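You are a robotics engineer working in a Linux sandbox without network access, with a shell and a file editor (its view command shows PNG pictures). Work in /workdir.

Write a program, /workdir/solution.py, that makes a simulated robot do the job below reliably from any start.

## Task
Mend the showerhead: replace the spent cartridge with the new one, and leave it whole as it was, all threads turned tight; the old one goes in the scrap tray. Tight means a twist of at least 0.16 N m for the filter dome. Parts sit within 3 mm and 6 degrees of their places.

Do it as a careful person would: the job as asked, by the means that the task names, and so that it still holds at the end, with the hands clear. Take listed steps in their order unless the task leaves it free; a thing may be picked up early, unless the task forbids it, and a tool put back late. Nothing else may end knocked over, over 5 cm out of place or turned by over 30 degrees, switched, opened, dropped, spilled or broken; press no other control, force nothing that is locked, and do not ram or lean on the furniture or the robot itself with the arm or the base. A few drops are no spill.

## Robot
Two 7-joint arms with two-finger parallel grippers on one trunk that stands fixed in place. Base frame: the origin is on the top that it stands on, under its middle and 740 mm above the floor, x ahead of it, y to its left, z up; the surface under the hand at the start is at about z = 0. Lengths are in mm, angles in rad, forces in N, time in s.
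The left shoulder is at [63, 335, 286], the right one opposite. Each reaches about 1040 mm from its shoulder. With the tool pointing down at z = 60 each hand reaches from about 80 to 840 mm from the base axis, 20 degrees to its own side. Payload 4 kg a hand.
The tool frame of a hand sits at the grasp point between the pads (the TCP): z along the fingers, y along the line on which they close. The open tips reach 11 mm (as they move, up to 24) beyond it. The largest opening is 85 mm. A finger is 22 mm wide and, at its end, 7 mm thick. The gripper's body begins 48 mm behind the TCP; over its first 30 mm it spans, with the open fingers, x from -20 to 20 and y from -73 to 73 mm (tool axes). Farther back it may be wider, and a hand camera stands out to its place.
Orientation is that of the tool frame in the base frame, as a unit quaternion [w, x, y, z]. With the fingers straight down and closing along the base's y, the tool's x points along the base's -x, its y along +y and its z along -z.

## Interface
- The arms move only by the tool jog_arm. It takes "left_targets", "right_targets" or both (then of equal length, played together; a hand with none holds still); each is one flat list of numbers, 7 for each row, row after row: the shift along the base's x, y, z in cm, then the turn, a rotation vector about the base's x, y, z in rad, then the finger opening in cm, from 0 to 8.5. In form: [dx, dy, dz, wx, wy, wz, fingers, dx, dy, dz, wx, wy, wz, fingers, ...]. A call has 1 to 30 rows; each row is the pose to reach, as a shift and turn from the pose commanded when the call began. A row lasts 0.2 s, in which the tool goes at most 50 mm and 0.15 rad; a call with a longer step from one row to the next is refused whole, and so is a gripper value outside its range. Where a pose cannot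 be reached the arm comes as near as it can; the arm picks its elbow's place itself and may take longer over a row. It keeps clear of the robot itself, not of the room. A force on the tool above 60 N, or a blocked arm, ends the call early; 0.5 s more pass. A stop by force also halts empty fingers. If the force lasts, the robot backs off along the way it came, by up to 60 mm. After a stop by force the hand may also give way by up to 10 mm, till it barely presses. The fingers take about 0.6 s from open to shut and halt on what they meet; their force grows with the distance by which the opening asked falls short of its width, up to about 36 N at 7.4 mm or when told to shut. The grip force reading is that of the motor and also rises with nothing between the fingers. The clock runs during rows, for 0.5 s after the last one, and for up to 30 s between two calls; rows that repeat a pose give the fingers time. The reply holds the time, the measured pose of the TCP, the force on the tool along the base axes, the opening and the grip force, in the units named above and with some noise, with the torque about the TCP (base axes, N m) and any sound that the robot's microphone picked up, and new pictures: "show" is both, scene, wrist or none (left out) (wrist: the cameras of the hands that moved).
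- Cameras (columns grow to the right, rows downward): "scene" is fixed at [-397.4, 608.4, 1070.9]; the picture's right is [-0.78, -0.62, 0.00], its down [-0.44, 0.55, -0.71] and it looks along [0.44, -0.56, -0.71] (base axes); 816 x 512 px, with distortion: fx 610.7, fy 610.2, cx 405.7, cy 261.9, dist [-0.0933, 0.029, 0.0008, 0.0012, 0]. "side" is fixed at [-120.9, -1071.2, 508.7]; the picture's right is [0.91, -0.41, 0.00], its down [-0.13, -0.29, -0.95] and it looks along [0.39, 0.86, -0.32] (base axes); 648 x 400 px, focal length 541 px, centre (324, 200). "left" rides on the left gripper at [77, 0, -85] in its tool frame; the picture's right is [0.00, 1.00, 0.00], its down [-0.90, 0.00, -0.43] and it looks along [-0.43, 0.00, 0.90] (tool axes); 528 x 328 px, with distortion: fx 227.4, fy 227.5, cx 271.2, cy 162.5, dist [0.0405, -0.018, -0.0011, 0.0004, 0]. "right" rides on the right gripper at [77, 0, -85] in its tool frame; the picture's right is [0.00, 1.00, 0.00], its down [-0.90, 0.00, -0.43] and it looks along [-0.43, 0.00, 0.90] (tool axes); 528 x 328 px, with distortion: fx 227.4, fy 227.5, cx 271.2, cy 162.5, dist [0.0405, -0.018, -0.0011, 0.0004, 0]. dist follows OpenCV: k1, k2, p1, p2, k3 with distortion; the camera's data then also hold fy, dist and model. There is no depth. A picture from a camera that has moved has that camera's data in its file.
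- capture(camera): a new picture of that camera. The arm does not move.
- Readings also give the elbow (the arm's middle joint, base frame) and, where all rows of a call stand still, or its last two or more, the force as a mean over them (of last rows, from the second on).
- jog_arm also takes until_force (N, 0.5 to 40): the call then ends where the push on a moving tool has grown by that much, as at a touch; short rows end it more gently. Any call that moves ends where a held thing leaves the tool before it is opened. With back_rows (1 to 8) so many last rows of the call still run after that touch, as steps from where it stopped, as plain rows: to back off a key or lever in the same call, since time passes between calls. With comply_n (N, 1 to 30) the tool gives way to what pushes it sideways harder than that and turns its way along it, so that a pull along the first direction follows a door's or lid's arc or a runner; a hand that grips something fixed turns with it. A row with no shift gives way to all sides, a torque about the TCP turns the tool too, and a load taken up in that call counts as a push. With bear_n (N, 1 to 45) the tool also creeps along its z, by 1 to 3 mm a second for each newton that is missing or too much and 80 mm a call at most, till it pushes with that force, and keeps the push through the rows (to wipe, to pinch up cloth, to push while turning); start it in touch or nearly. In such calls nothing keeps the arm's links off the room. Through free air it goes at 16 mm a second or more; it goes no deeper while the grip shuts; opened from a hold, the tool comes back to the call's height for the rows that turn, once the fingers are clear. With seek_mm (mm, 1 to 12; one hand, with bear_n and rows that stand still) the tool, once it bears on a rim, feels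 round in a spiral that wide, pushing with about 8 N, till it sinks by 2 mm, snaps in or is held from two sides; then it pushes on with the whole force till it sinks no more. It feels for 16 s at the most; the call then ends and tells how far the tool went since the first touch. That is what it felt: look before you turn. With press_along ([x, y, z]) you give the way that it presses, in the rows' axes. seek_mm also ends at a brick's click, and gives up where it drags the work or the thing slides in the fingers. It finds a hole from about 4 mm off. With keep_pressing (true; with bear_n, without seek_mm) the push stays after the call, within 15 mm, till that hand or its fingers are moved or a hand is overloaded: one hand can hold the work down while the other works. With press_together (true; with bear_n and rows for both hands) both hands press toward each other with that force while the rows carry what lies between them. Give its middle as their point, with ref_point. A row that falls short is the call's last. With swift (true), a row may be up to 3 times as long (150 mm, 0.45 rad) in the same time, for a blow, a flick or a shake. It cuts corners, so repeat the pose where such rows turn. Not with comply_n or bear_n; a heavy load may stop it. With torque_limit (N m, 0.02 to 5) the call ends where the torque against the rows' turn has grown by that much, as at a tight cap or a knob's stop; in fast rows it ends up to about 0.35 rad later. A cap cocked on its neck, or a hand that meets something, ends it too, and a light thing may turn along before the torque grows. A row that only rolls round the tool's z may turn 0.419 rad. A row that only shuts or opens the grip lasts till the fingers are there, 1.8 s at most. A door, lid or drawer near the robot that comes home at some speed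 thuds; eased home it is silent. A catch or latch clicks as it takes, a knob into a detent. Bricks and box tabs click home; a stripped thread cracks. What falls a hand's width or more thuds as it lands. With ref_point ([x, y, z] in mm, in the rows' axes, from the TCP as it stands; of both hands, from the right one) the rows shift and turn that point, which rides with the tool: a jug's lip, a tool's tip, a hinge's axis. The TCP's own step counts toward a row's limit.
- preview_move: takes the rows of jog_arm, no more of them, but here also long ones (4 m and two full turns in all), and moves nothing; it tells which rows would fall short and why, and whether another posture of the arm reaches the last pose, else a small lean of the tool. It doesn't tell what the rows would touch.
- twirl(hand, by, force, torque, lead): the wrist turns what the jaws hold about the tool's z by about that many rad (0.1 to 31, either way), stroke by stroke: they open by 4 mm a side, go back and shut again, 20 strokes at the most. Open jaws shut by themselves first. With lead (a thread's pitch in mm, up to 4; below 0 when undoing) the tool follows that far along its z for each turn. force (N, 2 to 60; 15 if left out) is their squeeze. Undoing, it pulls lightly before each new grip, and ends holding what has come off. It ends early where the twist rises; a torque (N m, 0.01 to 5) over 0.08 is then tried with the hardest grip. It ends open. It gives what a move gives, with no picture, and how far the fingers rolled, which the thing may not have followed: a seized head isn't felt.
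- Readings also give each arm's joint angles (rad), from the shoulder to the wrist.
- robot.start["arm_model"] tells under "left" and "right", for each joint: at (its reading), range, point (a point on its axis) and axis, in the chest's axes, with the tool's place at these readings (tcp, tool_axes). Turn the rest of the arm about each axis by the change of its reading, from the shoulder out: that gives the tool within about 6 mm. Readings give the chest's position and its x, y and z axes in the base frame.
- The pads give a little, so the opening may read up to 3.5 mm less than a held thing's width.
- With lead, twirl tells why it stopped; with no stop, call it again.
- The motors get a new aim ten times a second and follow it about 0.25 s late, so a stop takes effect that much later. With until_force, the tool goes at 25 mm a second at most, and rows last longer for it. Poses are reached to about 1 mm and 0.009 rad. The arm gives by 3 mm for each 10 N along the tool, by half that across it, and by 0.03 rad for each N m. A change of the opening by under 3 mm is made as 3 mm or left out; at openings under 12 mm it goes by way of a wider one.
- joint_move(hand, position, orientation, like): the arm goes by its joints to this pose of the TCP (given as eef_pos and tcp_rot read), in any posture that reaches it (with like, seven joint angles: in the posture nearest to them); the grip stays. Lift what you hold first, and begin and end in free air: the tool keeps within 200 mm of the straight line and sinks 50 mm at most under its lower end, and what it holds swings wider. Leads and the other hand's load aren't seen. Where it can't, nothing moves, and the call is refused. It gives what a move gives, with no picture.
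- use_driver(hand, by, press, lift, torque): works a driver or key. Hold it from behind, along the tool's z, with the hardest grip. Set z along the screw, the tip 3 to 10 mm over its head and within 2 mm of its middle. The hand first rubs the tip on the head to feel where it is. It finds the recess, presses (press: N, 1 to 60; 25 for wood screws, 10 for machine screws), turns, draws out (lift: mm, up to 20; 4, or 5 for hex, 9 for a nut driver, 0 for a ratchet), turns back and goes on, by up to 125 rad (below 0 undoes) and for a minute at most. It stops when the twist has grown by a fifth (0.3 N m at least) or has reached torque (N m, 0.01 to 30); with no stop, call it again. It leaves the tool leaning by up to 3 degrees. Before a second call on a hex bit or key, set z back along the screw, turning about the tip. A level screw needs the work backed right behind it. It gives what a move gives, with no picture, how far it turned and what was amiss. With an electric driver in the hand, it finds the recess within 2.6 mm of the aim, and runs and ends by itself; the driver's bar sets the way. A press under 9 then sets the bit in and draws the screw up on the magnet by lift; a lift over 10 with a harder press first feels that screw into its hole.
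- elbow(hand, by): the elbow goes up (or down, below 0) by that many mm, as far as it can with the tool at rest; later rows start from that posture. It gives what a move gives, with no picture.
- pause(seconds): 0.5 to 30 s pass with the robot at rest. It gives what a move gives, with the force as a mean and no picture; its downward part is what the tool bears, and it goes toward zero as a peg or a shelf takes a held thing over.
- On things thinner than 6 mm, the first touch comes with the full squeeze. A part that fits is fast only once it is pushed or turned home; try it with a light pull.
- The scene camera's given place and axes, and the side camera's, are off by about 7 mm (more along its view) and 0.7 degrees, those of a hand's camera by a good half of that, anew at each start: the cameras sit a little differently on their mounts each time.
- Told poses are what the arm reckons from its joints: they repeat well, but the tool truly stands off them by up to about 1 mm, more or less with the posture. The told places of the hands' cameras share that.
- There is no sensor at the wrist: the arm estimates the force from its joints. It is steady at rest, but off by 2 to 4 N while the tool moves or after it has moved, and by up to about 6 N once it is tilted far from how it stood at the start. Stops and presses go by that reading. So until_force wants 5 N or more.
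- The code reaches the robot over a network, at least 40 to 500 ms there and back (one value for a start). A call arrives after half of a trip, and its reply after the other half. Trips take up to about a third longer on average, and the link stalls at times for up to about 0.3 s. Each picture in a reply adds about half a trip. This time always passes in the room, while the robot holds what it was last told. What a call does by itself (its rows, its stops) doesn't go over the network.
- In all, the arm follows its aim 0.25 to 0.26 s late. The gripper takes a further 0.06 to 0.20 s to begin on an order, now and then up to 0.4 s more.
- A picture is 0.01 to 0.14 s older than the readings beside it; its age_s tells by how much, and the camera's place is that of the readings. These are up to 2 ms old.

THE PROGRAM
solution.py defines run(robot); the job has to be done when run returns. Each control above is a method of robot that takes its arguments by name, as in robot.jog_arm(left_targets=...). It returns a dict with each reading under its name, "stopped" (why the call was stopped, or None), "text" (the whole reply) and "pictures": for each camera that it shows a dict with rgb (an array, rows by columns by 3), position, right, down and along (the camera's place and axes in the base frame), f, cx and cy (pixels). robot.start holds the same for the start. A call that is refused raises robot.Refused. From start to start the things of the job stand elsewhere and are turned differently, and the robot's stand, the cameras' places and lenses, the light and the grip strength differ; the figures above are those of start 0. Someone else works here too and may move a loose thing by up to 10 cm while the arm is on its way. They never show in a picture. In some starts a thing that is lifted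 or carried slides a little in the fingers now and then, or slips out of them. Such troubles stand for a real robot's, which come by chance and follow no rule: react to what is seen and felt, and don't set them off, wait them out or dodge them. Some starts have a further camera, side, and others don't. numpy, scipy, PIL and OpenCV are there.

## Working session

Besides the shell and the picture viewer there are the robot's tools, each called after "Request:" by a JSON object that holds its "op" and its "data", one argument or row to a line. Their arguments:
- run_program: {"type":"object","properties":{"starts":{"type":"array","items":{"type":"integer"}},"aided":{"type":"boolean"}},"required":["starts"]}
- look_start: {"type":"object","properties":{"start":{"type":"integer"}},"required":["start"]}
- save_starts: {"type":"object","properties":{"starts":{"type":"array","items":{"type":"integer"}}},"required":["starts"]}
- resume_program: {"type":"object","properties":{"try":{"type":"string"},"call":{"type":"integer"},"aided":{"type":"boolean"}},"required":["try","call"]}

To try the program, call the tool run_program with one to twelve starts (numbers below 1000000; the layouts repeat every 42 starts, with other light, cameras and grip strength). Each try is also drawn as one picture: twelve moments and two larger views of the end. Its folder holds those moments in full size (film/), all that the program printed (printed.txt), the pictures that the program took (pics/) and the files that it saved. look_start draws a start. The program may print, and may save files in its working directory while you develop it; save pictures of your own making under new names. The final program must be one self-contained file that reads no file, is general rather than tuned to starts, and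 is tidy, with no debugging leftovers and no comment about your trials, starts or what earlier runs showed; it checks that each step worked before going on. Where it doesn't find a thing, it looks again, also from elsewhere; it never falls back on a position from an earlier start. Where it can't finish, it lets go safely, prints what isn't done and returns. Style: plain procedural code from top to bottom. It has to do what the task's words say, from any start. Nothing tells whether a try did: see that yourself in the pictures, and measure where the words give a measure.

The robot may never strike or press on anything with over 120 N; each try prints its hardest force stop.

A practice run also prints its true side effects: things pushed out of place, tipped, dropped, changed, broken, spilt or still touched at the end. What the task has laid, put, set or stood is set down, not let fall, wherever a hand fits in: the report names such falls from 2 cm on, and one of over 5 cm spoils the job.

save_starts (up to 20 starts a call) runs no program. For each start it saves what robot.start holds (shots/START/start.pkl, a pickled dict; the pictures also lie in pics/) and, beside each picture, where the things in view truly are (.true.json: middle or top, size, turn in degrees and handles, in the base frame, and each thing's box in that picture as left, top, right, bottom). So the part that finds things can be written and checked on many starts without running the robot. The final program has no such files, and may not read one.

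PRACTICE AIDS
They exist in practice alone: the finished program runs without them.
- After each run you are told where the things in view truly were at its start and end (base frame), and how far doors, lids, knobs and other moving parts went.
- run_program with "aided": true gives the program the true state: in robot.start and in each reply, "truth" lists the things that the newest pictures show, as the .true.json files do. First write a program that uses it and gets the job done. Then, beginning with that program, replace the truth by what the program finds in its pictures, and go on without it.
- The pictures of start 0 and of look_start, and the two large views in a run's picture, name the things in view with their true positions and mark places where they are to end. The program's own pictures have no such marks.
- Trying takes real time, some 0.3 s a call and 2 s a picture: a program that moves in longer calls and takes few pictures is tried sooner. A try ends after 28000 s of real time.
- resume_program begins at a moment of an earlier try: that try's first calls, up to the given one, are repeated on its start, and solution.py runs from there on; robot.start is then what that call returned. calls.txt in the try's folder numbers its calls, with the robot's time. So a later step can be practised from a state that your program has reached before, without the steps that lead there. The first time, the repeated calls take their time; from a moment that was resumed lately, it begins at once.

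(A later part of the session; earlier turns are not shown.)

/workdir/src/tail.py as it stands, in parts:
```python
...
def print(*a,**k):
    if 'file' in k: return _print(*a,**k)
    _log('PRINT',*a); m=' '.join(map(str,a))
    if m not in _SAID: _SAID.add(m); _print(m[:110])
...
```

```bash
cd /workdir && sed -n 960,1450p solution.py
```

```text
def aimed(hand, points, headings, lean, offset):
    """Stances that put a point of the tool's frame on any of `points`, with any of the headings."""
    stances = np.array([(*point[:3], heading, lean) for point in points for heading in headings], float)
    stances[:, :3] -= attitude(stances) @ offset
    bearing = azimuth(hand, wrists(stances))
    stances[:, 3] = bearing + wrapped(stances[:, 3] - bearing)
    return stances


def ranked(hand, stances, rise, shape, ignore=(), costs=0):
    """Those stances that are clear, and within reach up to `rise` above, best first, with their costs.

    Stances that have been tried before cost more, so that a second try differs from the first.
    """
    costs = costs + np.maximum(posture(hand, stances)[1], posture(hand, stances + rise * UP)[1])
    stances, costs = stances[np.isfinite(costs)], costs[np.isfinite(costs)]
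    if len(stances):
        for margin, penalty in ((4, np.inf), (12, 2), (25, 1)):
            costs = costs + np.where(least_height(stances, shape, margin, ignore) > stances[:, 2], penalty, 0)
        costs += 0.15 * abs(stances[:, 3] - stance_of(hand)[3])
        costs += sum(3 * (abs(stances - old) < [8, 8, 8, 0.4, 0.1]).all(1) for owner, old in now.tried if owner == hand)
        if now.holder:
            costs += crowding(hand, stances, stance_of(now.holder)[None])[:, 0]
    return [(costs[index], stances[index]) for index in np.argsort(costs) if np.isfinite(costs[index])]


def varied(choices):
    """The best few of some ranked stances, leaving out those that are much like a better one."""
    kept = []
    for _, stance in choices:
        if len(kept) < 12 and all(apart(stance, old) > 30 or abs(stance[3] - old[3]) > 0.4 for old in kept):
            kept.append(stance)
    return kept


def first_workable(hand, choices, rise):
    """The first of the ranked stances that the hand can come down to from `rise` above.

    A held part is carried over tall things only if no low way leads to any of them.
    """
    high_ways = []
    for stance in varied(choices):
        make_way_for(hand)
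        path = route(hand, stance + rise * UP)
        if path is not None and previews_well({hand: [*path, stance]}):
            if not now.held or path[:, 2].max() < TALL - 50:
                return stance
            high_ways.append(stance)
    return high_ways[0] if high_ways else None


def span_for(name):
    """The opening with which the fingers come down round a thing."""
    return WIDE if name in now.askew or name == now.by_ends else THINGS[name].girth + 22


def hover_for(name, goal):
    """How far above its place at the goal a carried part clears everything there."""
    thing = THINGS[name]
    walls = {'body': thing.entry - thing.seat, 'tray': THINGS['tray'].height - TRAY_FLOOR, 'table': 0}
    return walls[goal] + thing.slide + 8


def hold_for(name, place, stance):
    """How a part at `place` sits in a hand that closes on it in `stance`, squared and centred by the jaws."""
    thing, axes = THINGS[name], attitude(stance)
    tilt = QUARTER if place[4] == NOSE_DOWN else place[4]  # a quarter turn lets it settle on its foot, too
    turn = axes.T @ tipped(stance[3], np.copysign(tilt, np.cos(place[3] - stance[3])))
    middle = (place[:3] - stance[:3]) @ axes * [1, 0, 1]
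    return SimpleNamespace(name=name, lean=stance[4], tilt=tilt, leeway=thing.slide, middle=middle, axis=turn[:, 2],
                           rims=middle + drum(thing.radius, -thing.height / 2, thing.height / 2) @ turn.T)


def lowest_pinch(lean):
    """How near to a floor the pads can take hold without the fingertips touching it."""
    return 3 + 8 * np.cos(lean) + 11 * abs(np.sin(lean))


def grasps(hand, name, headings, lean):
    """Ranked stances for taking a thing where it is, and how far above them the hand looks first."""
    thing, place = THINGS[name], place_of(name)
    along = thing.pinch if place[4] == 0 else max(min(thing.pinch, thing.height / 2), lowest_pinch(1))
    reach, off_centre = fingertip(thing.girth) - 8, np.array([0, -15, 12] if lies_long(name) else [0])
    if name == now.by_ends:  # the tips stop short of the nipple or the neck
        along, reach, off_centre = BARREL / 2, fingertip(BARREL) + 11, np.zeros(1)
    pinches = points_of(name, place, box((0,), (0,), along + off_centre))
    floor = THINGS['body'].height if name in now.stack else place[2] - half_height(name, place[4])
    lowest, deepest = max(pinches[0, 2], floor + lowest_pinch(lean)), top_of(name) - PALM - 9
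    if name != 'body' or 'dome' in now.stack:
        lowest = max(lowest, deepest)
    elif deepest > lowest and abs(lean) < 0.8:  # only a leaning hand gets at the collar past a tall load
        return [], 0
    stances = aimed(hand, pinches + [0, 0, lowest - pinches[0, 2]], headings, lean, np.array([0, 0, reach]))
    rise = max(top_of(name) + 33 - stances[0, 2], 45)
    shape, costs = hand_shape(span_for(name)), np.repeat(abs(off_centre) / 8, len(headings))
    return ranked(hand, stances, rise, shape, [name, 'body'] if name in now.stack else [name], costs), rise


def braces(name):
    """Ways for one hand to hold the body by its collar while the other pulls a part off it, the best first."""
    options = []
    bearings = [np.arctan2(*now.places[thing][[1, 0]]) for thing in ('tray', 'body')]
    for hand in HANDS:
        pulls = [take for lean in LEANS[:5] for take in grasps(other_than(hand), name, HEADINGS, lean)[0]]
        blocks_tray = side(hand) * (bearings[0] - bearings[1]) > 0
        for lean in (0.85, 0.95, -0.9, -1.2) if pulls else ():
            holds, rise = grasps(hand, 'body', HEADINGS, lean)
            if holds:
                pulling, holding = (np.array([stance for _, stance in takes]) for takes in (pulls, holds))
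                costs = crowding(other_than(hand), pulling, holding)
                costs += [[cost + 1.5 * blocks_tray] for cost, _ in pulls]
                options += [SimpleNamespace(cost=cost + column.min(), hand=hand, stance=stance, rise=rise,
                                            pull=pulling[column.argmin()])
                            for (cost, stance), column in zip(holds, costs.T) if np.isfinite(column.min())]
    return sorted(options, key=lambda option: option.cost)


def releases(hand, hold, pitch, targets, goal):
    """Ranked stances for putting a held part, pitched by so much, on a target (x, y, floor, cost)."""
    tilt = abs(hold.tilt - abs(pitch))
    middles = [resting(hold.name, target, target[2] + 0.5, tilt=tilt) for target in targets]
    stances = aimed(hand, middles, HEADINGS, hold.lean + pitch, hold.middle)
    shape = hand_shape(THINGS[hold.name].girth + 16, SimpleNamespace(rims=hold.rims, leeway=-1))
    ignore = [hold.name, 'body'] if goal == 'body' else [hold.name]
    costs = np.repeat(np.array(targets)[:, 3], len(HEADINGS))
    if tilt and goal == 'table':  # lay it where a hand can lean toward its top, to stand it up
        axis = attitude(stances) @ hold.axis
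        regrasps = np.c_[stances[:, :3], np.arctan2(axis[:, 1], axis[:, 0]), np.full(len(axis), 0.8)]
        cramped = least_height(regrasps, hand_shape(WIDE), 20, [hold.name]) > regrasps[:, 2]
        costs += 20 * (cramped | np.isinf([posture(each, regrasps)[1] for each in HANDS]).all(0))
    return ranked(hand, stances, hover_for(hold.name, goal), shape, ignore, costs)


def free_spots(name, taker):
    """Targets on the open table from which the hand `taker` can take a part again, the best first.

    A good spot is easy to reach, near the showerhead, and away from edges, later carries and the other arm.
    """
    spots = GROUND[::4, ::4].reshape(-1, 3)
    radius, body = THINGS[name].radius, now.places['body']
    spots = spots[on_map(now.to_edge, spots) > radius + 20]
    room = np.minimum(gaps(spots, obstacles([name])).min(1), on_map(now.to_unknown, spots)) - radius
    strain = np.max([posture(taker, np.c_[spots[:, :2], np.full(len(spots), z), azimuth(taker, spots),
                                          np.zeros(len(spots))])[1] for z in (25, 140)], axis=0)
    lanes = [(*body[:2], *now.places[end][:2], 20, 0) for end in (NEW, 'tray') if end != name]
    ways = np.linspace(place_of(name)[:3], spots, 12)[2:]
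    costs = (strain + apart(spots, body) / 90 + 6 * ramp(-room, -85, -25)
             + 3 * ramp(-on_map(now.to_edge, spots), -120, -40) + 4 * ramp(-side(taker) * spots[:, 1], 220, 320)
             + 4 * ramp(-on_map(now.to_unknown, ways).min(0), -70, -20)
             + 2 * (SPENT in now.stack and name != SPENT) * ramp(-apart(spots, body), -200, -150)
             + 1.5 * ramp(-gaps(spots, np.array(lanes)).min(1), -radius - 50, -radius)
             + sum(3 * ramp(-apart(spots, stance_of(hand)), -200, -130) for hand in now.parked - {taker}))
    costs[(room < 25) | (apart(spots, now.places['tray']) < 75)] = np.inf
    chosen = []
    for index in np.argsort(costs)[:np.isfinite(costs).sum()]:
        if len(chosen) < 60 and all(apart(spots[index], other) > 45 for other in chosen):
            chosen.append(np.r_[spots[index], costs[index]])
    return chosen


def targets_at(name, goal):
    if goal == 'body':
        return [np.r_[now.places['body'][:2], THINGS[name].seat, 0]]
    if goal == 'tray':
        points = points_of('tray', now.places['tray'], box((0, -25, 25), (0,), (TRAY_FLOOR,)))
        return list(np.c_[points, (0, 0.5, 0.5)])
    taker = now.worker
    if name == SPENT:
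        taker = min(HANDS, key=lambda hand: abs(apart(now.places['tray'], now.shoulder[hand]) - 400))
    return free_spots(name, taker)


def leads_on(hand, name, grasp, pitch, goal, other_at=None):
    """Whether a part that is taken with this grasp can be carried to the goal, past the other arm."""
    hold = hold_for(name, place_of(name), grasp)
    start = grasp + hover_for(name, 'body' if name in now.stack else 'table') * UP
    targets = targets_at(name, goal)
    puts = varied(targets and releases(hand, hold, pitch, targets, goal))
    return any(route(hand, put + hover_for(name, goal) * UP, other_at, start, hold) is not None for put in puts[:6])


def styles(name, goal):
    """The ways to take and turn a part, as (hands, headings, lean, pitch, cost)."""
    heading, tilt = place_of(name)[3:]
    hands = [hand for hand in HANDS if hand != now.holder]
    if goal == 'body' or (name in now.stack and name not in now.askew and not now.holder):
        return [([now.worker], HEADINGS, 0, 0, 0)] if tilt == 0 else []
    if tilt == 0:
        return [(hands, HEADINGS, lean, 0, 0) for lean in LEANS]
    ways = [(hands, [heading, heading + np.pi], lean, 0, 0 if goal == 'tray' else 50) for lean in LEANS]
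    for lean in (0.45, 0.6, 0.8):
        ways.append((hands, [heading] if tilt < 2 else HEADINGS, lean, -QUARTER, 0))
        ways.append((hands, [heading + np.pi] if tilt < 2 else HEADINGS, lean - QUARTER, QUARTER, 0))
    return ways


def plan_move(name, goal):
    """A hand, a grasp and a pitch with which a part can be taken to the goal in one go, or None."""
    targets, moves = targets_at(name, goal), []
    for hands, headings, lean, pitch, cost in styles(name, goal) if targets else []:
        for hand in hands:
            takes, rise = grasps(hand, name, headings, lean)
            puts = takes and releases(hand, hold_for(name, place_of(name), takes[0][1]), pitch, targets, goal)
            if puts:
                moves.append((cost + takes[0][0] + puts[0][0] + 1.5 * (hand != now.worker),
                              hand, takes, rise, puts, pitch))
    for _, hand, takes, rise, puts, pitch in sorted(moves, key=lambda move: move[0])[:8]:
        grasp = first_workable(hand, takes, rise)
        if grasp is None or not leads_on(hand, name, grasp, pitch, goal):
            continue
        if first_workable(hand, puts, hover_for(name, goal)) is not None:
            return SimpleNamespace(hand=hand, grasp=grasp, rise=rise, pitch=pitch, goal=goal)
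    return None


# ---------------------------------------------------------------- finding things

def survey():
    """Look all round from a high spot for each hand; learn the cameras, the table and what is on it."""
    for hand in HANDS:
        now.visited |= apart(GROUND, stance_of(hand)) < 50
        rise_to(hand, HIGH)
    views = []
    for hand in HANDS:
        start = stance_of(hand)
        spot = np.r_[max(start[0] - 130, 270), start[1], HIGH, 0, 0]
        spot[3] = azimuth(hand, spot)
        now.visited |= apart(GROUND, spot) < 140
        roll = np.r_[0, 0, 0, np.copysign(2.1, start[3] - spot[3]), 0]
        glide(hand, [spot + roll])
        own = [snapshot(hand)]
        glide(hand, [spot])
        mind_elbow(hand)
        own.append(snapshot(hand))
        glide(hand, [spot - roll])
        own.append(snapshot(hand))
        now.tone[hand] = table_tone([view.picture for view in own])
        now.mount[hand] = pad_mount(own)
        views += [develop(view) for view in own]
    for view in views:
        chart(view)
    for name in ('tray', 'body', NEW):
        value, place = recognise(views, name, True)
        now.places[name] = place if value >= 0.5 else resting(name, now.places.get('body', (200, 0)))
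        if value < 0.5:
            lose(name)
    for view in views:
        chart(view)


def look_at(spot, distance, wanted, turn_round=False):
    """Bring a hand to this distance from a spot on the table and observe; None if neither hand gets there."""
    for hand in sorted(HANDS, key=lambda hand: hand in now.parked):
        stances = np.concatenate([aimed(hand, [(*spot[:2], 0)], HEADINGS, lean, np.array([0, 0, distance]))
                                  for lean in (0, -0.4, 0.4, -0.7)])
        alike = 4 * turn_round * (np.cos(stances[:, 3] - stance_of(hand)[3]) > 0)
        stance = first_workable(hand, ranked(hand, stances, 0, hand_shape(WIDE), costs=alike), 0)
        if stance is not None:
            now.opening[hand] = WIDE
            now.tried.append((hand, stance))
            travel(hand, stance)
            return observe(hand, wanted)
    return None


def shows_seated(view, name):
    """Whether a view shows a part sitting squarely in the showerhead. Notes how far a cartridge stands proud."""
    thing, body = THINGS[name], now.places['body']
    face = np.array([circle(radius, thing.ring[1]) for radius in ((18.5, 19.3, 20) if name == 'cap' else (14,))])
    fits = []
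    for proud in range(0, 33, 4) if name in (NEW, SPENT) else [0]:
        place = resting(name, body, thing.seat + proud)
        exact = pinpoint(view, name, place)
        if exact is not None and apart(exact, place) < 4.5:
            colour = sample(view.colour[thing.colour], project(view.camera, points_of(name, exact, face)))
            shows = shows_inlet(view, exact) if name == 'dome' else colour.max(0).mean()
            snug = abs(ring_misses(view.camera, name, exact, ring_edge(view, name, exact, 2))) < 0.7
            if shows > 0.4 and (snug.mean() > 0.72 or (name in now.stack and name != NEW)):
                fits.append((snug.sum() - 4 * apart(exact, place), proud))
    if fits:
        now.proud[name] = max(fits)[1] if max(fits)[1] > 4 else 0
    return bool(fits)


def may_sit(name):
    """Whether the showerhead is ready to take this part."""
    return now.stack == {SPENT: [], NEW: [], 'cap': now.stack[:1], 'dome': now.stack[:2]}.get(name)


def spotted(name, spots, distance):
    """Look for a lost thing from above these spots. Tells whether it was seen, on the table or in its seat."""
    for index, spot in enumerate(spot for spot in spots if on_map(now.to_wall, spot) > 0):
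        view = look_at(spot, distance, name, turn_round=index > 0)
        if view and name in now.lost and may_sit(name) and 'body' in view.seen and shows_seated(view, name):
            now.stack.append(name)
            now.lost.remove(name)
        if name not in now.lost:
            return True
    return False


def search(name):
    """Look for a lost thing from above where it last was, then farther round, then closely at what was like it.

    A part that was over the showerhead and shows nowhere near it is first felt for on top of it.
    """
    last = now.places[name][:3] * [1, 1, 0]
    now.hunches = []
    if spotted(name, [last, last], 210) or spotted(name, last + circle(180, 0, 4), 260):
        return
    if may_sit(name) and apart(last, now.places['body']) < 80 and now.felt_for.count(name) < 3:
        now.felt_for.append(name)
        count_askew(name)
    elif not spotted(name, last + circle(400, 0, 8), 260):
        hunches = [place for _, place in sorted(now.hunches, key=lambda hunch: -hunch[0])[:4]]
        now.refuted.clear()
        if not (spotted(name, [last], 210) or spotted(name, hunches, max(top_of(name) + 40, 90))):
            raise Impasse(f'the {name} is nowhere to be seen')


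def inspect():
    """Look down on the showerhead, to make sure of its place and of the loose part on top of it."""
    view = look_at(now.places['body'], 210, 'body')
    if view is None or 'body' not in view.seen:
        lose('body')
        return
    now.in_doubt = False
    if now.stack and not now.askew and now.still_to_undo <= 0 and not shows_seated(view, now.stack[-1]):
        lose(now.stack[-1])


# ---------------------------------------------------------------- taking and putting

def close_on(hand, name):
    girth = BARREL if name == now.by_ends else THINGS[name].girth
    set_fingers(hand, girth - 9)
    excess = width(hand) - girth
    if excess < -4 or (excess > 4 and name not in now.askew and name != now.by_ends):
        if name in now.askew or name not in now.stack:
            refute(name)
        raise Mishap(f'the fingers did not close on the {name}')


def come_down(hand, stance, name):
    """Lower the open hand round a thing, in two stages so that the second mends the first."""
    if any(glide(hand, [stage], step=5, touch=10) for stage in (stance + 12 * UP, stance)) and name not in now.askew:
        raise Mishap(f'the hand met something on its way down to the {name}')


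def look_before(name, hand, stance, rise):
    """Hover over a planned stance and look. Returns the stance corrected, or None if it is to be planned anew."""
    anchor = 'body' if name in now.stack else name
    planned = place_of(name).copy()
    travel(hand, stance + rise * UP)
    view = observe(hand, anchor)
    if anchor not in view.seen:
        lose(anchor)
        return None
    if name in now.stack and name not in now.askew and not shows_seated(view, name):
        lose(name)
        return None
    change = place_of(name) - planned
    if np.linalg.norm(change[:3]) > 8 or change[4] or abs(wrapped(change[3])) * planned[4] > 0.25:
        return None
    return stance + np.r_[change[:3], 0, 0]


def close_round(name, hand, grasp, rise):
    """Look, come down and close on a thing. Returns its place, or None if the grasp is to be planned anew."""
    anchor = 'body' if name in now.stack else name
    now.opening[hand] = span_for(name)
    now.tried.append((hand, grasp))
    grasp = look_before(name, hand, grasp, rise)
    if grasp is None:
        return None
    place = place_of(name).copy()
    come_down(hand, grasp, name)
    alarm = f'the {name} is no longer between the fingers'
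    if grasp[4] < 0.5 and now.troubles.count(alarm) < 3:  # else the close view is no use, and the grip's width decides
        if anchor not in observe(hand).seen or apart(place_of(name), place) > 7:
            raise Mishap(alarm)
    close_on(hand, name)
    return place


def take(name, move):
    """Carry out a planned grasp. Tells whether the part is in the hand; if not, it is to be planned anew."""
    hand = move.hand
    place = close_round(name, hand, move.grasp, move.rise)
    if place is None:
        return False
    start = stance_of(hand)
    now.held = hold_for(name, place, start)
    now.held.hand, now.held.pitch = hand, move.pitch
    if name not in now.stack:
        glide(hand, [start + hover_for(name, 'table') * UP], step=12)
        return True
    clear = start + (hover_for(name, 'body') - now.proud.get(name, 0)) * UP
    play = 8 if name in now.askew else 3.5  # gripping a part that lies askew nudges the body
    unstack(name)
    if not now.holder:
        lift_off(start, play)
    glide(hand, [clear], step=4 if now.holder else 20)
    return True


def lift_off(start, play):
    """Begin to lift the gripped part off the showerhead, making sure that the body stays put within `play`."""
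    hand, name, body = now.held.hand, now.held.name, now.places['body']
    for rise in (12, 20, 28):
        glide(hand, [start + rise * UP], step=6)
        exact = pinpoint(develop(snapshot(hand)), 'body', body)
        if exact is None or apart(exact, body) > play:
            feel_down(hand, start, 2)
            now.held = None
            now.stack.append(name)
            now.stuck.add(name)
            raise Mishap(f'the body came up with the {name}')
    now.places['body'] = exact


def plan_brace(name, goal):
    """The best of the braces that both hands can take up, and from which the part can be carried off; or None."""
    for brace in braces(name)[:30]:
        hand, puller = brace.hand, other_than(brace.hand)
        make_way_for(hand)
        lead, follow = route(hand, brace.stance + brace.rise * UP), route(puller, brace.pull + 70 * UP, brace.stance)
        if lead is None or follow is None:
            continue
        if (previews_well({hand: [*lead, brace.stance], puller: [*follow, brace.pull]})
                and any(leads_on(puller, name, brace.pull, 0, end, brace.stance) for end in (goal, 'table'))):
            return brace
    return None


def hold_body(name, goal):
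    """Grip the body's collar with one hand, so that the other can pull a part off. Tells whether there was a way."""
    brace = plan_brace(name, goal)
    if brace:
        now.tried.append((brace.hand, brace.stance))
        now.opening[brace.hand] = span_for('body')
        travel(brace.hand, brace.stance + brace.rise * UP)
        come_down(brace.hand, brace.stance, 'body')
        close_on(brace.hand, 'body')
        now.holder = brace.hand
    return brace is not None


def release_body():
    if now.holder:
        hand = now.holder
        set_fingers(hand, span_for('body'))
        now.holder = None
        make_way_for(hand)
        rise_to(hand, 170)


def let_go():
    """Open the fingers and rise clear of the part."""
    hand, name, middle = now.held.hand, now.held.name, held_place()
    stance, tilt = stance_of(hand), abs(now.held.tilt - abs(now.held.pitch))
    axis = attitude(stance) @ now.held.axis
    heading = np.arctan2(axis[1], axis[0]) if tilt else 0
    now.places[name] = resting(name, middle, TRAY_FLOOR * in_tray(middle), heading, tilt)
    now.held = None
    set_fingers(hand, width(hand) + 16)
    glide(hand, [np.r_[stance[:2], max(top_of(name) + 33, stance[2] + 45), stance[3:]]], step=20)
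    set_fingers(hand, WIDE)


def carry_over(goal):
    """Carry the held part over its goal, looking again on arrival; returns the stance that puts it there."""
    hand, name = now.held.hand, now.held.name
    rise = hover_for(name, goal)
    for _ in range(4):
        targets = targets_at(name, goal)
        release = first_workable(hand, targets and releases(hand, now.held, now.held.pitch, targets, goal), rise)
        if release is None:
            break
        before = now.places.get(goal, release).copy()
        travel(hand, release + rise * UP)
        view = observe(hand, goal)
        if goal in now.lost or (goal == 'body' and goal not in view.seen):
            break
        shift = now.places.get(goal, release)[:2] - before[:2]
        floor = least_height(release[None], hand_shape(width(hand), now.held), 2, [goal] if goal == 'body' else [])
        if floor[0] < release[2] + now.held.leeway + 2 and np.linalg.norm(shift) < 8:
            now.tried.append((hand, release))
            return release + np.r_[shift, 0, 0, 0]
```

```bash
cd /workdir && sed -n 1450,1931p solution.py
```

```text
            return release + np.r_[shift, 0, 0, 0]
    raise Mishap(f'found no way to put the {name} on the {goal}')


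def set_down(goal):
    """Stand the held part on the table or in the tray."""
    hand, name = now.held.hand, now.held.name
    release = carry_over(goal)
    if not feel_down(hand, release, 30):
        raise Mishap(f'the {name} did not come to rest')
    if stance_of(hand)[2] > release[2] + now.held.leeway + 2:
        raise Mishap(f'the {name} came down on something')
    let_go()
    if name not in observe(hand, name).seen:
        lose(name)


def insert():
    """Lower the held part into its seat in the showerhead, feeling for the way in if it catches."""
    hand, name = now.held.hand, now.held.name
    release, depth = carry_over('body'), THINGS[name].entry - THINGS[name].seat

    def short():
        return stance_of(hand)[2] - release[2]

    for above in (depth + 12, depth + 4):
        if glide(hand, [release + above * UP], step=4, touch=6):
            break
    exact = pinpoint(develop(snapshot(hand)), 'body', now.places['body'])
    if exact is None or apart(exact, now.places['body']) > 2.5:
        raise Mishap('the body is no longer under the hand')
    if not feel_down(hand, release, 7):
        raise Mishap(f'the {name} finds no seat')
    if name == NEW:
        stand_still(hand, 12, bear_n=14)
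    if short() > (3 if name == 'cap' else depth - 8):
        stand_still(hand, 3, bear_n=14 if name == NEW else 8, seek_mm=5)
    if short() > depth - 3:
        raise Mishap(f'the {name} does not go into its seat')
    now.stack.append(name)
    let_go()
    view = observe(hand, 'body')
    if 'body' not in view.seen or not shows_seated(view, name):
        raise Mishap(f'the {name} is not seen to sit in its seat')


def once_opened(plan, *arguments):
    """Plan for the spent cartridge as if the parts above it were off already."""
    stack, now.stack = now.stack, [SPENT]
    try:
        return plan(SPENT, *arguments)
    finally:
        now.stack = stack


def awkwardness():
    """How hard it is for the hands to do what is left to do on the showerhead where it stands."""
    cost = min(turning_room(hand)[2] for hand in HANDS)
    if np.isfinite(cost) and SPENT in now.stack:
        options = once_opened(braces)
        cost += options[0].cost + 8 / len(options) if options else np.inf
    return cost


def room_after(name, shift):
    """The room round a thing once it is slid by so much; 0 if something is in the way."""
    line = now.places[name][:3] + np.outer(np.linspace(0, 1, 12), shift)
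    room = np.minimum(gaps(line, obstacles([name])).min(1), on_map(now.to_edge, line)) - THINGS[name].radius
    return room[-1] if room[1:].min() >= min(room[0], 8) else 0


def slide(name, shift, headings=HEADINGS, leans=(0, -0.4, 0.4, -0.8, 0.8)):
    """Slide a thing along the table. Tells whether a hand had a way to do so."""
    way = np.outer(np.linspace(0, 1, 8), np.r_[shift, 0, 0])
    for lean, hand in [(lean, hand) for lean in leans for hand in HANDS]:
        takes, rise = grasps(hand, name, headings, lean)
        takes = [(cost, stance) for cost, stance in takes
                 if np.isfinite(posture(hand, np.r_[stance + way, stance + way + rise * UP])[1]).all()
                 and (least_height(stance + way, hand_shape(span_for(name)), 4, [name]) <= stance[2]).all()]
        grasp = first_workable(hand, takes, rise)
        if grasp is not None:
            if close_round(name, hand, grasp, rise) is not None:
                glide(hand, [stance_of(hand) + way[-1]], step=8)
                now.places[name] = now.places[name] + way[-1]
                set_fingers(hand, span_for(name))
                rise_to(hand, grasp[2] + rise)
            return True
    return False


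def drag_out(name):
    """Drag a part that has come to rest hard by something into the open. Tells whether a hand had a way to do so.

    If need be, the hand takes it by its ends, and gives up the usual clearance to feel its way instead.
    """
    heading, tilt = now.places[name][3:]
    grips = [(None, heading + np.array([0, np.pi]) if 0 < tilt < np.pi else HEADINGS)]
    grips += [(name, heading + np.array([QUARTER, -QUARTER]))] if lies_long(name) else []
    shifts = np.concatenate([circle(distance, 0, 16) for distance in (45, 90, 140)])
    gains = np.array([min(room_after(name, shift), 90) for shift in shifts]) - max(room_after(name, np.zeros(3)), 0)
    best = [shifts[index] for index in np.argsort(-gains, kind='stable')[:16] if gains[index] > 10]
    try:
        for waived in (0, 4, 8, 12):
            for by_ends, headings in grips:
                now.waived, now.by_ends = waived, by_ends
                if any(slide(name, shift, headings, sorted(np.arange(-8, 9) / 10, key=abs)) for shift in best):
                    return True
        return False
    finally:
        now.waived, now.by_ends = 0, None


def shift_body():
    """Slide the showerhead a little way, to where the hands have more room."""
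    home, options = now.places['body'].copy(), []
    now.cramped.append(home.copy())
    for shift in np.concatenate([circle(distance, 0, 12 + distance // 10) for distance in (45, 90, 150, 220)]):
        room = room_after('body', shift)
        if room > 12 and apart(home[:3] + shift, now.cramped).min() > 35:
            now.places['body'] = home + np.r_[shift, 0, 0]
            options.append((min(awkwardness(), 50) + np.linalg.norm(shift) / 40 + 3 * ramp(-room, -80, -12), shift))
            now.places['body'] = home
    options.sort(key=lambda option: option[0])
    if len(now.cramped) >= 10 or not any(slide('body', shift) for _, shift in options):
        raise Impasse('the hands have no room to work on the showerhead')


def slide_back():
    """Slide the mended showerhead back to where it stood before it was shifted, or close to there."""
    way = now.cramped[0][:3] - now.places['body'][:3]
    shifts = [way, *(way + circle(25, 0, 8))]
    if not any(room_after('body', shift) > 0 and slide('body', shift) for shift in shifts):
        print('Not done: there is no way to slide the showerhead back to where it stood.')
        now.cramped.clear()
    now.in_doubt = True


def make_room():
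    """Before the showerhead is opened, see that the hands have room for all the work on it."""
    for hand in HANDS:
        park(hand)
    if np.isfinite(awkwardness()) and once_opened(plan_brace, 'tray'):
        now.secured.add('body')
    else:
        shift_body()


def press_home():
    """Push the new cartridge down with the shut fingertips, until its height shows it seated."""
    choose_worker()
    hand = now.worker
    stance = first_workable(hand, *grasps(hand, NEW, HEADINGS, 0))
    if stance is None:
        shift_body()
        return
    now.opening[hand] = WIDE
    stance = look_before(NEW, hand, stance, 50)
    if stance is None:
        return
    home = np.r_[stance[:2], THINGS[NEW].seat + THINGS[NEW].height + fingertip(0), stance[3:]]
    set_fingers(hand, 0)
    if not feel_down(hand, home, 5):
        raise Mishap('the new cartridge is not under the fingertips')
    for push in (25, 45, 45):
        stand_still(hand, 12, bear_n=push)
        if abs(stance_of(hand)[2] - home[2]) <= 2:
            now.secured.add(NEW)
            now.proud.pop(NEW, 0)
            act('jog_arm', **rows_to(hand, stance_of(hand) + np.outer([15, 30, 45], UP)))
            return
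    count_askew(NEW)
    raise Mishap('the new cartridge does not go home')


def bring(name, goal):
    """Make one move of a part toward its goal: 'table', 'tray' or 'body'."""
    if name == 'dome' and name in now.stack and (now.still_to_undo > 0 or name in now.stuck):
        unscrew()
    choose_worker()
    if name in (NEW, SPENT) and lies_long(name):  # from above it shows which end is which
        look_at(now.places[name], 210, name)
    fast = name in now.stack and name not in now.askew and (name == SPENT or name in now.stuck)
    move = None
    if not fast or hold_body(name, goal):
        move = plan_move(name, goal) or (plan_move(name, 'table') if goal != 'table' else None)
    if move and take(name, move):
        if move.goal == 'body':
            insert()
        else:
            set_down(move.goal)
    release_body()
    if move or (name not in now.stack and drag_out(name)):
        return
    if name in now.stack or apart(now.places[name], now.places['body']) < 150:
        shift_body()
    else:
        lose(name)
        raise Mishap(f'no hand can take the {name} where it is')


# ---------------------------------------------------------------- the dome's thread

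def turning_room(hand):
    """The middle stance and half the angle of the widest clear turn of a hand round the dome, and its cost."""
    body = now.places['body']
    rolls = np.arange(-2.4, 2.41, 0.1)
    stances = np.array([(*body[:2], 135 - PALM, azimuth(hand, body) + roll, 0) for roll in rolls])
    strain = np.maximum(posture(hand, stances)[1], posture(hand, stances + 90 * UP)[1])
    clear = np.isfinite(strain) & (least_height(stances, hand_shape(76), 8, ['body']) < stances[:, 2])
    halves = np.minimum(ndimage.distance_transform_edt(np.r_[0, clear, 0])[1:-1] - 1, 15) * 0.1
    costs = np.where(halves >= 0.2, strain + 2 / np.maximum(halves, 0.1), np.inf)
    best = costs.argmin()
    return stances[best], halves[best], costs[best]


def choose_worker():
    """Settle on the hand that works upright over the showerhead, and measure its camera's mount."""
    if now.worker is None or np.isinf(turning_room(now.worker)[2]):
        now.worker = min(HANDS, key=lambda hand: turning_room(hand)[2])
    hand = now.worker
    if hand in now.measured and np.isfinite(turning_room(hand)[2]):
        return
    views = []
    for share, rise in ((0, 80), (-1, 80), (1, 80), (0, 170)):
        middle, half, cost = turning_room(hand)
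        if np.isinf(cost):
            shift_body()
            raise Mishap('no hand could stand upright over the showerhead')
        stance = middle + [0, 0, rise, share * half, 0]
        if share or rise == 80 or np.isfinite(posture(hand, stance[None])[1][0]):
            make_way_for(hand)
            now.opening[hand] = WIDE
            travel(hand, stance)
            views.append(observe(hand, 'body'))
            if 'body' not in views[-1].seen:
                raise Mishap('the body is not where it was')
    rings = [('body', 0)] + [('dome', 52)] * (now.tight_top is None)
    if not fit_mount(views, rings):
        raise Mishap('the views of the body do not agree')
    now.measured.add(hand)


def straddle():
    """Bring the open working hand over the dome; returns the headings between which it can turn there."""
    choose_worker()
    hand = now.worker
    make_way_for(hand)
    middle, half, _ = turning_room(hand)
    now.opening[hand] = 76
    travel(hand, middle + 80 * UP)
    if 'body' not in observe(hand, 'body').seen or apart(now.places['body'], middle) > 8:
        raise Mishap('the body is not where it was')
    middle[:2] = now.places['body'][:2]
    ends = []
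    for sign in (-1, 1):
        for turn in np.arange(half, -half, -0.3):
            end = middle + [0, 0, 0, sign * turn, 0]
            if previews_well({hand: [end + 80 * UP, end]}):
                ends.append(end[3])
                break
    if len(ends) < 2 or ends[1] - ends[0] < 0.3:
        shift_body()
        raise Mishap('there was no room to turn the dome')
    return ends


def roll_to(hand, heading, rate, **options):
    """Turn the hand about its own axis; returns why it stopped early, if it did."""
    turn = heading - stance_of(hand)[3]
    count = min(int(abs(turn) / rate) + 1, 30)
    rows = [[0, 0, 0, 0, 0, turn * row / count, now.opening[hand] / 10] for row in range(1, count + 1)]
    return act('jog_arm', **{hand + '_targets': np.ravel(rows).tolist()}, **options)


def grip_dome(heading):
    """Rest the palm on the dome with this heading and close on it; returns the height of its top."""
    hand = now.worker
    mind_elbow(hand)
    roll_to(hand, heading, 0.4)
    over = np.r_[now.places['body'][:2], 135 - PALM, heading, 0]
    if stance_of(hand)[2] > over[2] + 30:
        come_down(hand, over + 18 * UP, 'dome')
    if not feel_down(hand, over, 5):
        raise Mishap('the dome is not under the palm')
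    top = stance_of(hand)[2] + PALM
    close_on(hand, 'dome')
    return top


def ungrip_dome():
    """Open the fingers and lift the palm, far enough to take up the give of the pressed arm."""
    hand = now.worker
    now.places['body'][:2] = stance_of(hand)[:2]
    set_fingers(hand, 76)
    act('jog_arm', **rows_to(hand, stance_of(hand) + np.outer([10, 20], UP)))


def unscrew():
    """Turn the dome loose, stroke by stroke, pressing the body on the table meanwhile."""
    low, high = straddle()
    hand, press = now.worker, PRESS
    if 'dome' in now.stuck:
        now.stuck.remove('dome')
        now.still_to_undo = np.pi
    while now.still_to_undo > 0:
        top = grip_dome(low)
        if now.tight_top is None:
            now.tight_top = top
        by_height = (THREAD_RISE - (top - now.tight_top)) * 2 * np.pi / THREAD_PITCH
        if by_height > now.still_to_undo + 1:
            now.still_to_undo, press = by_height + 1, press + 8
            if press > 45:
                raise Impasse('the dome does not come loose')
        start = stance_of(hand)[3]
        stand_still(hand, 5, bear_n=press, keep_pressing=True)
        roll_to(hand, min(high, low + now.still_to_undo + 0.2), 0.15, bear_n=press)
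        turned = stance_of(hand)[3] - start
        ungrip_dome()
        if turned < 0.1:
            raise Mishap('the hand cannot turn the dome')
        now.still_to_undo -= turned


def twist_after(turn):
    """Press on the gripped dome and turn it on a little; returns the twist that then stays in the hand."""
    hand = now.worker
    roll_to(hand, stance_of(hand)[3] - turn, 0.03, bear_n=PRESS + 4, keep_pressing=True)
    act('pause', seconds=0.7)
    return now.reading[hand + '_moment'][2]


def try_seat(low):
    """Turn the gripped dome on by small steps, if it resists; counts the steps that leave a tight twist in it."""
    slack = twist_after(0)
    twists = np.array([twist_after(0.12) - slack])
    while (twists[-3:].max() > TIGHT / 2 and (twists > TIGHT).sum() < 4 and (twists > HARD_STOP).sum() < 2
           and len(twists) < 12 and stance_of(now.worker)[3] > low):
        twists = np.r_[twists, twist_after(0.08) - slack]
    return (twists > TIGHT).sum()


def tighten():
    """Screw the dome down to its seat and pull it tight, as its height and the twist show.

    The body slips on the table at about twice the wanted twist, so the thread cannot be overloaded.
    """
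    low, high = straddle()
    hand, turned, stopped, proofs = now.worker, 0, False, 0
    while turned < THREAD_TURN + 6:
        gap = grip_dome(high) - now.tight_top
        start = stance_of(hand)[3]
        if gap > THREAD_RISE + 2.5:
            stand_still(hand, 3, bear_n=8, seek_mm=4)
        stand_still(hand, 5, bear_n=PRESS, keep_pressing=True)
        if gap < (1.0 if stopped else 0.4):
            proofs += try_seat(low)
        if proofs >= 2:
            now.secured.add('dome')
            ungrip_dome()
            return
        now.still_to_undo = min(now.still_to_undo + high - low, THREAD_TURN + 1.5)
        stopped = roll_to(hand, low, 0.12, bear_n=PRESS, torque_limit=0.3 if gap < 1.6 else 0.45)
        turned += max(start - stance_of(hand)[3], 1)
        ungrip_dome()
    if gap < 2.5:
        raise Impasse('the dome does not come tight')
    count_askew('dome')
    raise Mishap('the dome does not take its thread')


# ---------------------------------------------------------------- the job

def work_free(hand):
    """Raise a hand; if its arm is caught near the robot's body, first move it a little in some other way."""
    straighten = [0, 0, 0, 0, -stance_of(hand)[4] / 3]
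    for nudge in [straighten, *np.c_[circle(25, 0, 4), np.zeros((4, 2))]]:
        try:
            return rise_to(hand, 200)
        except Mishap:
            aside = subdivide([stance_of(hand), stance_of(hand) + nudge], 8, 0.06)
            if (least_height(aside, hand_shape(WIDE), 4) < aside[:, 2]).all():
                act('jog_arm', **rows_to(hand, aside[1:]))


def recover():
    """After a mishap: put down what is held, open the fingers and rise."""
    for as_planned in (True, False):
        if now.held:
            hand = now.held.hand
            now.held.pitch *= as_planned
            try:
                clear = least_height(stance_of(hand)[None], hand_shape(width(hand), now.held), 2)[0] + 8
                rise_to(hand, min(clear, stance_of(hand)[2] + 90))
                set_down('table')
            except Mishap as trouble:
                print(trouble)
    if now.held:
        hand, name = now.held.hand, now.held.name
        feel_down(hand, stance_of(hand) - held_place()[2] * UP, 0)
        let_go()
        lose(name)
    act('pause', seconds=1.5)
    for hand in HANDS:
        if hand not in now.parked and hand != now.holder:
            set_fingers(hand, max(width(hand), now.opening[hand]) + 20)
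            work_free(hand)
    release_body()


def steps_left():
    """What is still to be done, in order, as (words, function, arguments)."""
    unopened = SPENT in now.stack
    steps = [] if 'body' in now.secured else [('make room round the showerhead', make_room, ())]
    steps += [(f'take the {name} off', bring, (name, 'table')) for name in reversed(now.stack)
              if name != SPENT and (unopened or name in now.askew)]
    if unopened or SPENT in now.lost or not in_tray(now.places[SPENT]):
        steps.append(('put the spent cartridge in the scrap tray', bring, (SPENT, 'tray')))
    finish = {NEW: ('press the new cartridge home', press_home, ()), 'dome': ('screw the dome tight', tighten, ())}
    for name in WHOLE:
        if unopened or name in now.askew or name not in now.stack:
            steps.append((f'put the {name} on the showerhead', bring, (name, 'body')))
        if name in finish and name not in now.secured:
            steps.append(finish[name])
    if now.cramped and apart(now.cramped[0], now.places['body']) > 40:
        steps.append(('slide the showerhead back', slide_back, ()))
    return steps


def work():
    """Do whatever the state of things calls for next, until a last look at the tray shows the job done."""
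    shaken = last_look = False
    for _ in range(120):
        try:
            if shaken:
                recover()
                shaken = False
            elif not now.places:
                survey()
            elif now.lost:
                search('body' if 'body' in now.lost else min(now.lost))
            elif now.in_doubt:
                inspect()
            elif steps_left():
                _, step, arguments = steps_left()[0]
                step(*arguments)
            elif not last_look:
                lose(SPENT)
                last_look = True
            else:
                return
        except Mishap as trouble:
            print(trouble)
            shaken = now.in_doubt = True
            now.troubles.append(str(trouble))
            if now.troubles.count(str(trouble)) == 10:
                raise Impasse(trouble) from trouble
    raise Impasse('too many attempts have failed')


def run(robot):
    start = robot.start
    vars(now).update(
        robot=robot, reading=start, opening=dict.fromkeys(HANDS, WIDE), parked=set(),
        worker=None, holder=None, held=None, by_ends=None, waived=0, tone={}, mount={}, measured=set(),
        shoulder={hand: np.add(start['chest position'], start['arm_model'][hand]['point'][0]) * [1, 1, 0]
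                  + [0, 0, start['chest position'][2]] for hand in HANDS},
        places={}, lost=set(), in_doubt=False, stack=[SPENT, 'cap', 'dome'],
        proud={}, askew=set(), stuck=set(), secured=set(), still_to_undo=THREAD_TURN + 1.5, tight_top=None,
        tried=[], refuted=[], hunches=[], cramped=[], felt_for=[], troubles=[],
        **{layer: np.zeros(GROUND.shape[:2], bool)
           for layer in ('table', 'open', 'visited', 'top', 'to_unknown', 'to_wall', 'to_edge')})
    try:
        work()
        print('The showerhead is mended.')
    except Impasse as trouble:
        print(f'Stopped: {trouble}. Not done: ' + '; '.join(words for words, _, _ in steps_left()))
    try:
        recover()
        for hand in HANDS:
            park(hand)
    except Mishap as trouble:
        print(trouble)
```

```bash
cd /workdir && head -c 1500 runs/068_start424/calls.txt; echo; wc -l runs/068_start424/calls.txt; cat dev.sh; cat lg.sh; cat src/tail.py | head -120
```

```text
1 0.2 s preview_move
2 1.6 s jog_arm
3 3.9 s jog_arm
4 4.1 s capture
5 8.4 s jog_arm
6 8.7 s capture
7 13.2 s jog_arm
8 13.4 s capture
9 16.1 s jog_arm
10 16.3 s capture
11 20.6 s jog_arm
12 20.8 s capture
13 25.0 s jog_arm
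14 25.3 s capture
15 41.1 s preview_move
16 43.3 s jog_arm
17 45.5 s elbow
18 46.7 s jog_arm
19 47.0 s preview_move
20 49.3 s jog_arm
21 51.6 s elbow
22 52.9 s jog_arm
23 55.1 s elbow
24 56.3 s elbow
25 57.9 s elbow
26 58.2 s preview_move
27 59.2 s jog_arm
28 60.4 s elbow
29 61.2 s preview_move
30 61.5 s preview_move
31 62.6 s jog_arm
32 63.4 s preview_move
33 64.4 s jog_arm
34 65.4 s elbow
35 66.2 s preview_move
36 70.5 s jog_arm
37 70.8 s capture
38 75.2 s jog_arm
39 75.4 s capture
40 80.6 s jog_arm
41 82.1 s jog_arm
42 82.5 s capture
43 86.0 s jog_arm
44 86.3 s capture
45 88.3 s jog_arm
46 88.5 s capture
47 89.2 s preview_move
48 89.5 s preview_move
49 91.4 s jog_arm
50 94.2 s jog_arm
51 95.5 s jog_arm
52 98.0 s jog_arm
53 100.2 s jog_arm
54 102.2 s jog_arm
55 107.3 s jog_arm
56 109.3 s jog_arm
57 110.4 s jog_arm
58 114.2 s jog_arm
59 116.3 s jog_arm
60 118.0 s jog_arm
61 119.7 s jog_arm
62 124.9 s jog_arm
63 127.8 s jog_arm
64 128.9 s jog_arm
65 130.3 s elbow
66 133.4 s jog_arm
67 135.6 s jog_arm
68 136.9 s jog_arm
69 138.7 s jog_arm
70 140.4 s jog_arm
71 145.5 s jog_arm
72 147.4 s jog_arm
73 148.6 s jog_arm
74 150.4 s elbow
75 153.4 s jog_arm
76 155.6 s jog_arm
77 156.8 s jog_arm
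78 159.1 s jog_arm
79 160.8 s jog_arm
80 165.9 s jog_arm
81 168.6 s jog_
533 runs/068_start424/calls.txt
cat src/core.py src/tail.py $1 > solution.py
# lg.sh run t0 t1 [width] : log lines in a time window
awk -v a=$2 -v b=$3 '{t=substr($0,2,6)+0} t>=a && t<=b' runs/$1/log.txt | sed -e 's/  */ /g' -e 's/np.float64//g' -e 's/namespace//' -e "s/{'until_force': /{u/" -e 's/ F \[[^]]*\] Mz [-0-9.]*//' -e 's/, 0.0, 0.0\]/]/g' | grep -v '^\[ *[0-9.]*\] [<>] \(shows_seated$\|park\|pad_m\)' | grep -v '> shows_seated' | cut -c1-${4:-200}


# ================================================================ development logging only
import pickle as _pk, time as _time, traceback as _tb
np.set_printoptions(suppress=True, precision=2, linewidth=200)
_LOG=[]; _F=None; _LIMIT=1300
_TN={'showerhead body':'body','new cartridge':NEW,'filter dome':'dome','strainer cap':'cap','spent cartridge':SPENT,'scrap tray':'tray'}
def _log(*a):
    global _F
    if _F is None: _F=open('log.txt','w')
    print(f"[{now.reading['time_s']:6.1f}]",*a,file=_F,flush=True)
_print=print; _SAID=set()
def print(*a,**k):
    if 'file' in k: return _print(*a,**k)
    _log('PRINT',*a); m=' '.join(map(str,a))
    if m not in _SAID: _SAID.add(m); _print(m[:110])
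def _copy_now():
    return _pk.loads(_pk.dumps({k:getattr(now,k,None) for k in ('places','lost','stack','held','mount','tone','worker','shoulder','opening','proud','stuck','tried','refuted','holder','askew','secured','still_to_undo','cramped','waived','by_ends')}))
def _eo(hand):
    b=azimuth(hand,wrists(stance_of(hand))); return round((now.reading[hand+'_elbow']-now.shoulder[hand])@[-np.sin(b),np.cos(b),0])
_act0=act
def act(control,**k):
    if now.reading['time_s']>_LIMIT: raise RuntimeError('dev time limit')
    try: return _act0(control,**k)
    finally:
        r=now.reading; h=k.get('hand') or ('left' if 'left_targets' in k else 'right' if 'right_targets' in k else now.worker or 'left')
        n=len(k.get(h+'_targets',[]))//7
        ex=[l for l in r['text'].split('\n') if not l.startswith(('left_','right_','time_s','chest','head pan','stopped','stops so far')) and 'joints allow' not in l]
        _log(' ',control[:4],h[0],n,{a:b for a,b in k.items() if a not in('hand','position','orientation','like') and 'targets' not in a} or '',stance_of(h),'w',r[h+'_gripper_width'],'F',r[h+'_ft_force'],'Mz',r[h+'_moment'][2],'e',_eo(h),'FLIP' if r[h+'_joint angles'][5]<0 else '','WOUND' if abs(r[h+'_joint angles'][2])>1.6 else '',(r['stopped'] or '')[:70],*[e[:130] for e in ex])
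def snapshot(hand):
    r=now.robot.capture(camera=hand)
    v=SimpleNamespace(hand=hand, picture=r['pictures'][hand], tool=tool_pose(hand), opening=width(hand))
    now._truth={_TN[t['name']]:t for t in r.get('truth',[]) if t['name'] in _TN}
    _LOG.append(dict(view=dict(vars(v)),truth=now._truth,state=_copy_now(),time=now.reading['time_s']))
    return v
def _errs(names):
    o=[]
    for n in names:
        p=place_of(n); t=now._truth.get(n)
        o.append(f"{n}{p.round(1).tolist()}"+(f" err{(p[:2]-t['centre'][:2]).round(1).tolist()} tilt{t['tilt']}" if t else ''))
    return ' '.join(o)
_obs0=observe
def observe(hand,wanted=None):
    t=_time.process_time(); v=_obs0(hand,wanted); _LOG[-1]['wanted']=wanted
    _log(f'OBS#{len(_LOG)-1}',hand[0],wanted,_errs(sorted(v.seen)),'lost',now.lost or '','stack',now.stack,f'{_time.process_time()-t:.1f}s')
    return v
def _trace(name,show=lambda r:r):
    f=globals()[name]
    def g(*a,**k):
        _log('>',name,*[x for x in a if isinstance(x,(str,float))]); t=_time.process_time()
        r=f(*a,**k); _log('<',name,show(r),f'{_time.process_time()-t:.1f}s'); return r
    globals()[name]=g
for _n in ('plan_move','take','insert','set_down','search','recover','unscrew','tighten','straddle','park','hold_body','plan_brace','make_room','release_body','inspect','count_askew','lose','press_home','shows_seated','shift_body','twist_after','drag_out'): _trace(_n)
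_trace('fit_mount',lambda r:(r,now.mount[now.worker][:3],np.degrees(now.mount[now.worker][3:]),now.places['body']))
_trace('pad_mount'); _trace('survey',lambda r:({n:p.round(1).tolist() for n,p in now.places.items()},now.lost))
_prev0=previews_well
def previews_well(paths):
    class _R:
        Refused=now.robot.Refused
        def preview_move(self,**k):
            self.text='refused'; r=robot.preview_move(**k); self.text=r['text']; return r
    robot=now.robot; now.robot=spy=_R()
    try: r=_prev0(paths)
    finally: now.robot=robot
    if not r: _log('  preview failed',{h:p[-1].round(2).tolist() for h,p in paths.items()},spy.text[:260].replace('\n',' | '))
    return r
_run0=run
def run(robot):
    try: _run0(robot)
    except Exception: _log(_tb.format_exc()); raise
    finally:
        for l in _LOG: l['view']['picture']=dict(l['view']['picture'],rgb=cv2.imencode('.png',l['view']['picture']['rgb'])[1])
        _pk.dump(dict(log=_LOG,maps={k:getattr(now,k,None) for k in('table','open','to_unknown','to_wall','to_edge','top','visited')}),open('log.pkl','wb'))
```

```bash
cd /workdir && sh dev.sh
```

```text
(no output)
```

Request:
{"op": "run_program", "data": {
  "starts": [424],
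  "aided": true
}}

```text
start 424: the program ran to its end; ended at 612 s after 342 calls; force stops 0; side effects: none; picture: runs/069_start424/film.png
truly, at the start (base frame, mm): showerhead body middle [190.0, -30.0, 31.0], turned -89.0 degrees; new cartridge middle [161.0, -217.0, 33.0], turned 180.0 degrees; filter dome middle [190.0, -30.0, 94.0], turned -89.0 degrees; shower scrap top [172.0, 124.0, 4.0], turned -92.0 degrees; leaflet middle [420.0, -61.0, 133.0], turned -108.0 degrees
truly, at the end (base frame, mm): showerhead body middle [190.0, -33.0, 31.0], turned -98.0 degrees; new cartridge middle [190.0, -33.0, 61.0], turned -133.0 degrees; filter dome middle [190.0, -33.0, 94.0], turned 14.0 degrees; spent cartridge middle [171.0, 101.0, 37.0], turned -149.0 degrees; shower scrap top [172.0, 124.0, 4.0], turned -92.0 degrees
The showerhead is mended.
```

```bash
cd /workdir && grep -n pause runs/068_start424/calls.txt | head -8; ls runs/068_start424/pics | head -80 | tr '\n' ' '; sed -n 185,250p runs/068_start424/calls.txt | tr '\n' ';'
```

```text
163:163 299.3 s pause
202:202 363.5 s pause
320:320 563.9 s pause
342:342 597.7 s pause
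503:503 866.8 s pause
505:505 870.0 s pause
515:515 886.5 s pause
517:517 889.7 s pause
000_left.json 000_left.png 000_right.json 000_right.png 000_scene.json 000_scene.png 000_side.json 000_side.png 004_left.json 004_left.png 007_left.json 007_left.png 009_left.json 009_left.png 012_right.json 012_right.png 014_right.json 014_right.png 017_right.json 017_right.png 046_left.json 046_left.png 048_left.json 048_left.png 052_left.json 052_left.png 055_left.json 055_left.png 057_left.json 057_left.png 130_left.json 130_left.png 134_left.json 134_left.png 137_left.json 137_left.png 139_left.json 139_left.png 141_left.json 141_left.png 147_left.json 147_left.png 152_left.json 152_left.png 157_left.json 157_left.png 160_left.json 160_left.png 163_left.json 163_left.png 165_left.json 165_left.png 168_left.json 168_left.png 172_left.json 172_left.png 178_left.json 178_left.png 210_left.json 210_left.png 234_right.json 234_right.png 253_left.json 253_left.png 271_right.json 271_right.png 280_right.json 280_right.png 285_right.json 285_right.png 298_left.json 298_left.png 301_left.json 301_left.png 307_left.json 307_left.png 310_left.json 310_left.png 313_left.json 313_left.png 185 331.7 s preview_move;186 333.4 s jog_arm;187 334.6 s elbow;188 335.1 s preview_move;189 341.1 s jog_arm;190 342.6 s jog_arm;191 345.9 s jog_arm;192 347.2 s jog_arm;193 349.5 s jog_arm;194 350.6 s elbow;195 351.1 s preview_move;196 352.6 s elbow;197 353.2 s preview_move;198 358.3 s jog_arm;199 359.9 s jog_arm;200 360.2 s capture;201 361.3 s jog_arm;202 363.5 s pause;203 365.3 s jog_arm;204 365.5 s preview_move;205 366.6 s jog_arm;206 368.4 s jog_arm;207 369.9 s elbow;208 370.5 s preview_move;209 372.8 s jog_arm;210 374.9 s jog_arm;211 377.6 s elbow;212 382.6 s jog_arm;213 383.6 s jog_arm;214 383.8 s preview_move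;215 385.5 s jog_arm;216 385.8 s preview_move;217 387.9 s jog_arm;218 388.2 s capture;219 389.0 s preview_move;220 391.9 s jog_arm;221 394.6 s jog_arm;222 396.0 s preview_move;223 397.0 s jog_arm;224 397.8 s preview_move;225 404.0 s jog_arm;226 405.5 s jog_arm;227 409.0 s jog_arm;228 410.4 s jog_arm;229 412.6 s jog_arm;230 413.2 s preview_move;231 414.2 s preview_move;232 422.1 s jog_arm;233 423.3 s jog_arm;234 423.6 s capture;235 426.1 s jog_arm;236 428.2 s jog_arm;237 430.4 s jog_arm;238 434.6 s jog_arm;239 436.9 s elbow;240 437.6 s preview_move;241 441.9 s jog_arm;242 442.2 s capture;243 447.7 s jog_arm;244 449.8 s jog_arm;245 451.1 s jog_arm;246 452.9 s jog_arm;247 453.1 s capture;248 455.2 s jog_arm;249 455.8 s preview_move;250 458.5 s jog_arm;
```

```bash
cd /workdir && cat > solution.py <<'E'
def run(robot):
    print(robot.start['text'][:1500])
    for c in ('scene','side','left','right'):
        try: robot.capture(camera=c)
        except Exception as e: print(e)
E
```

```text
(no output)
```

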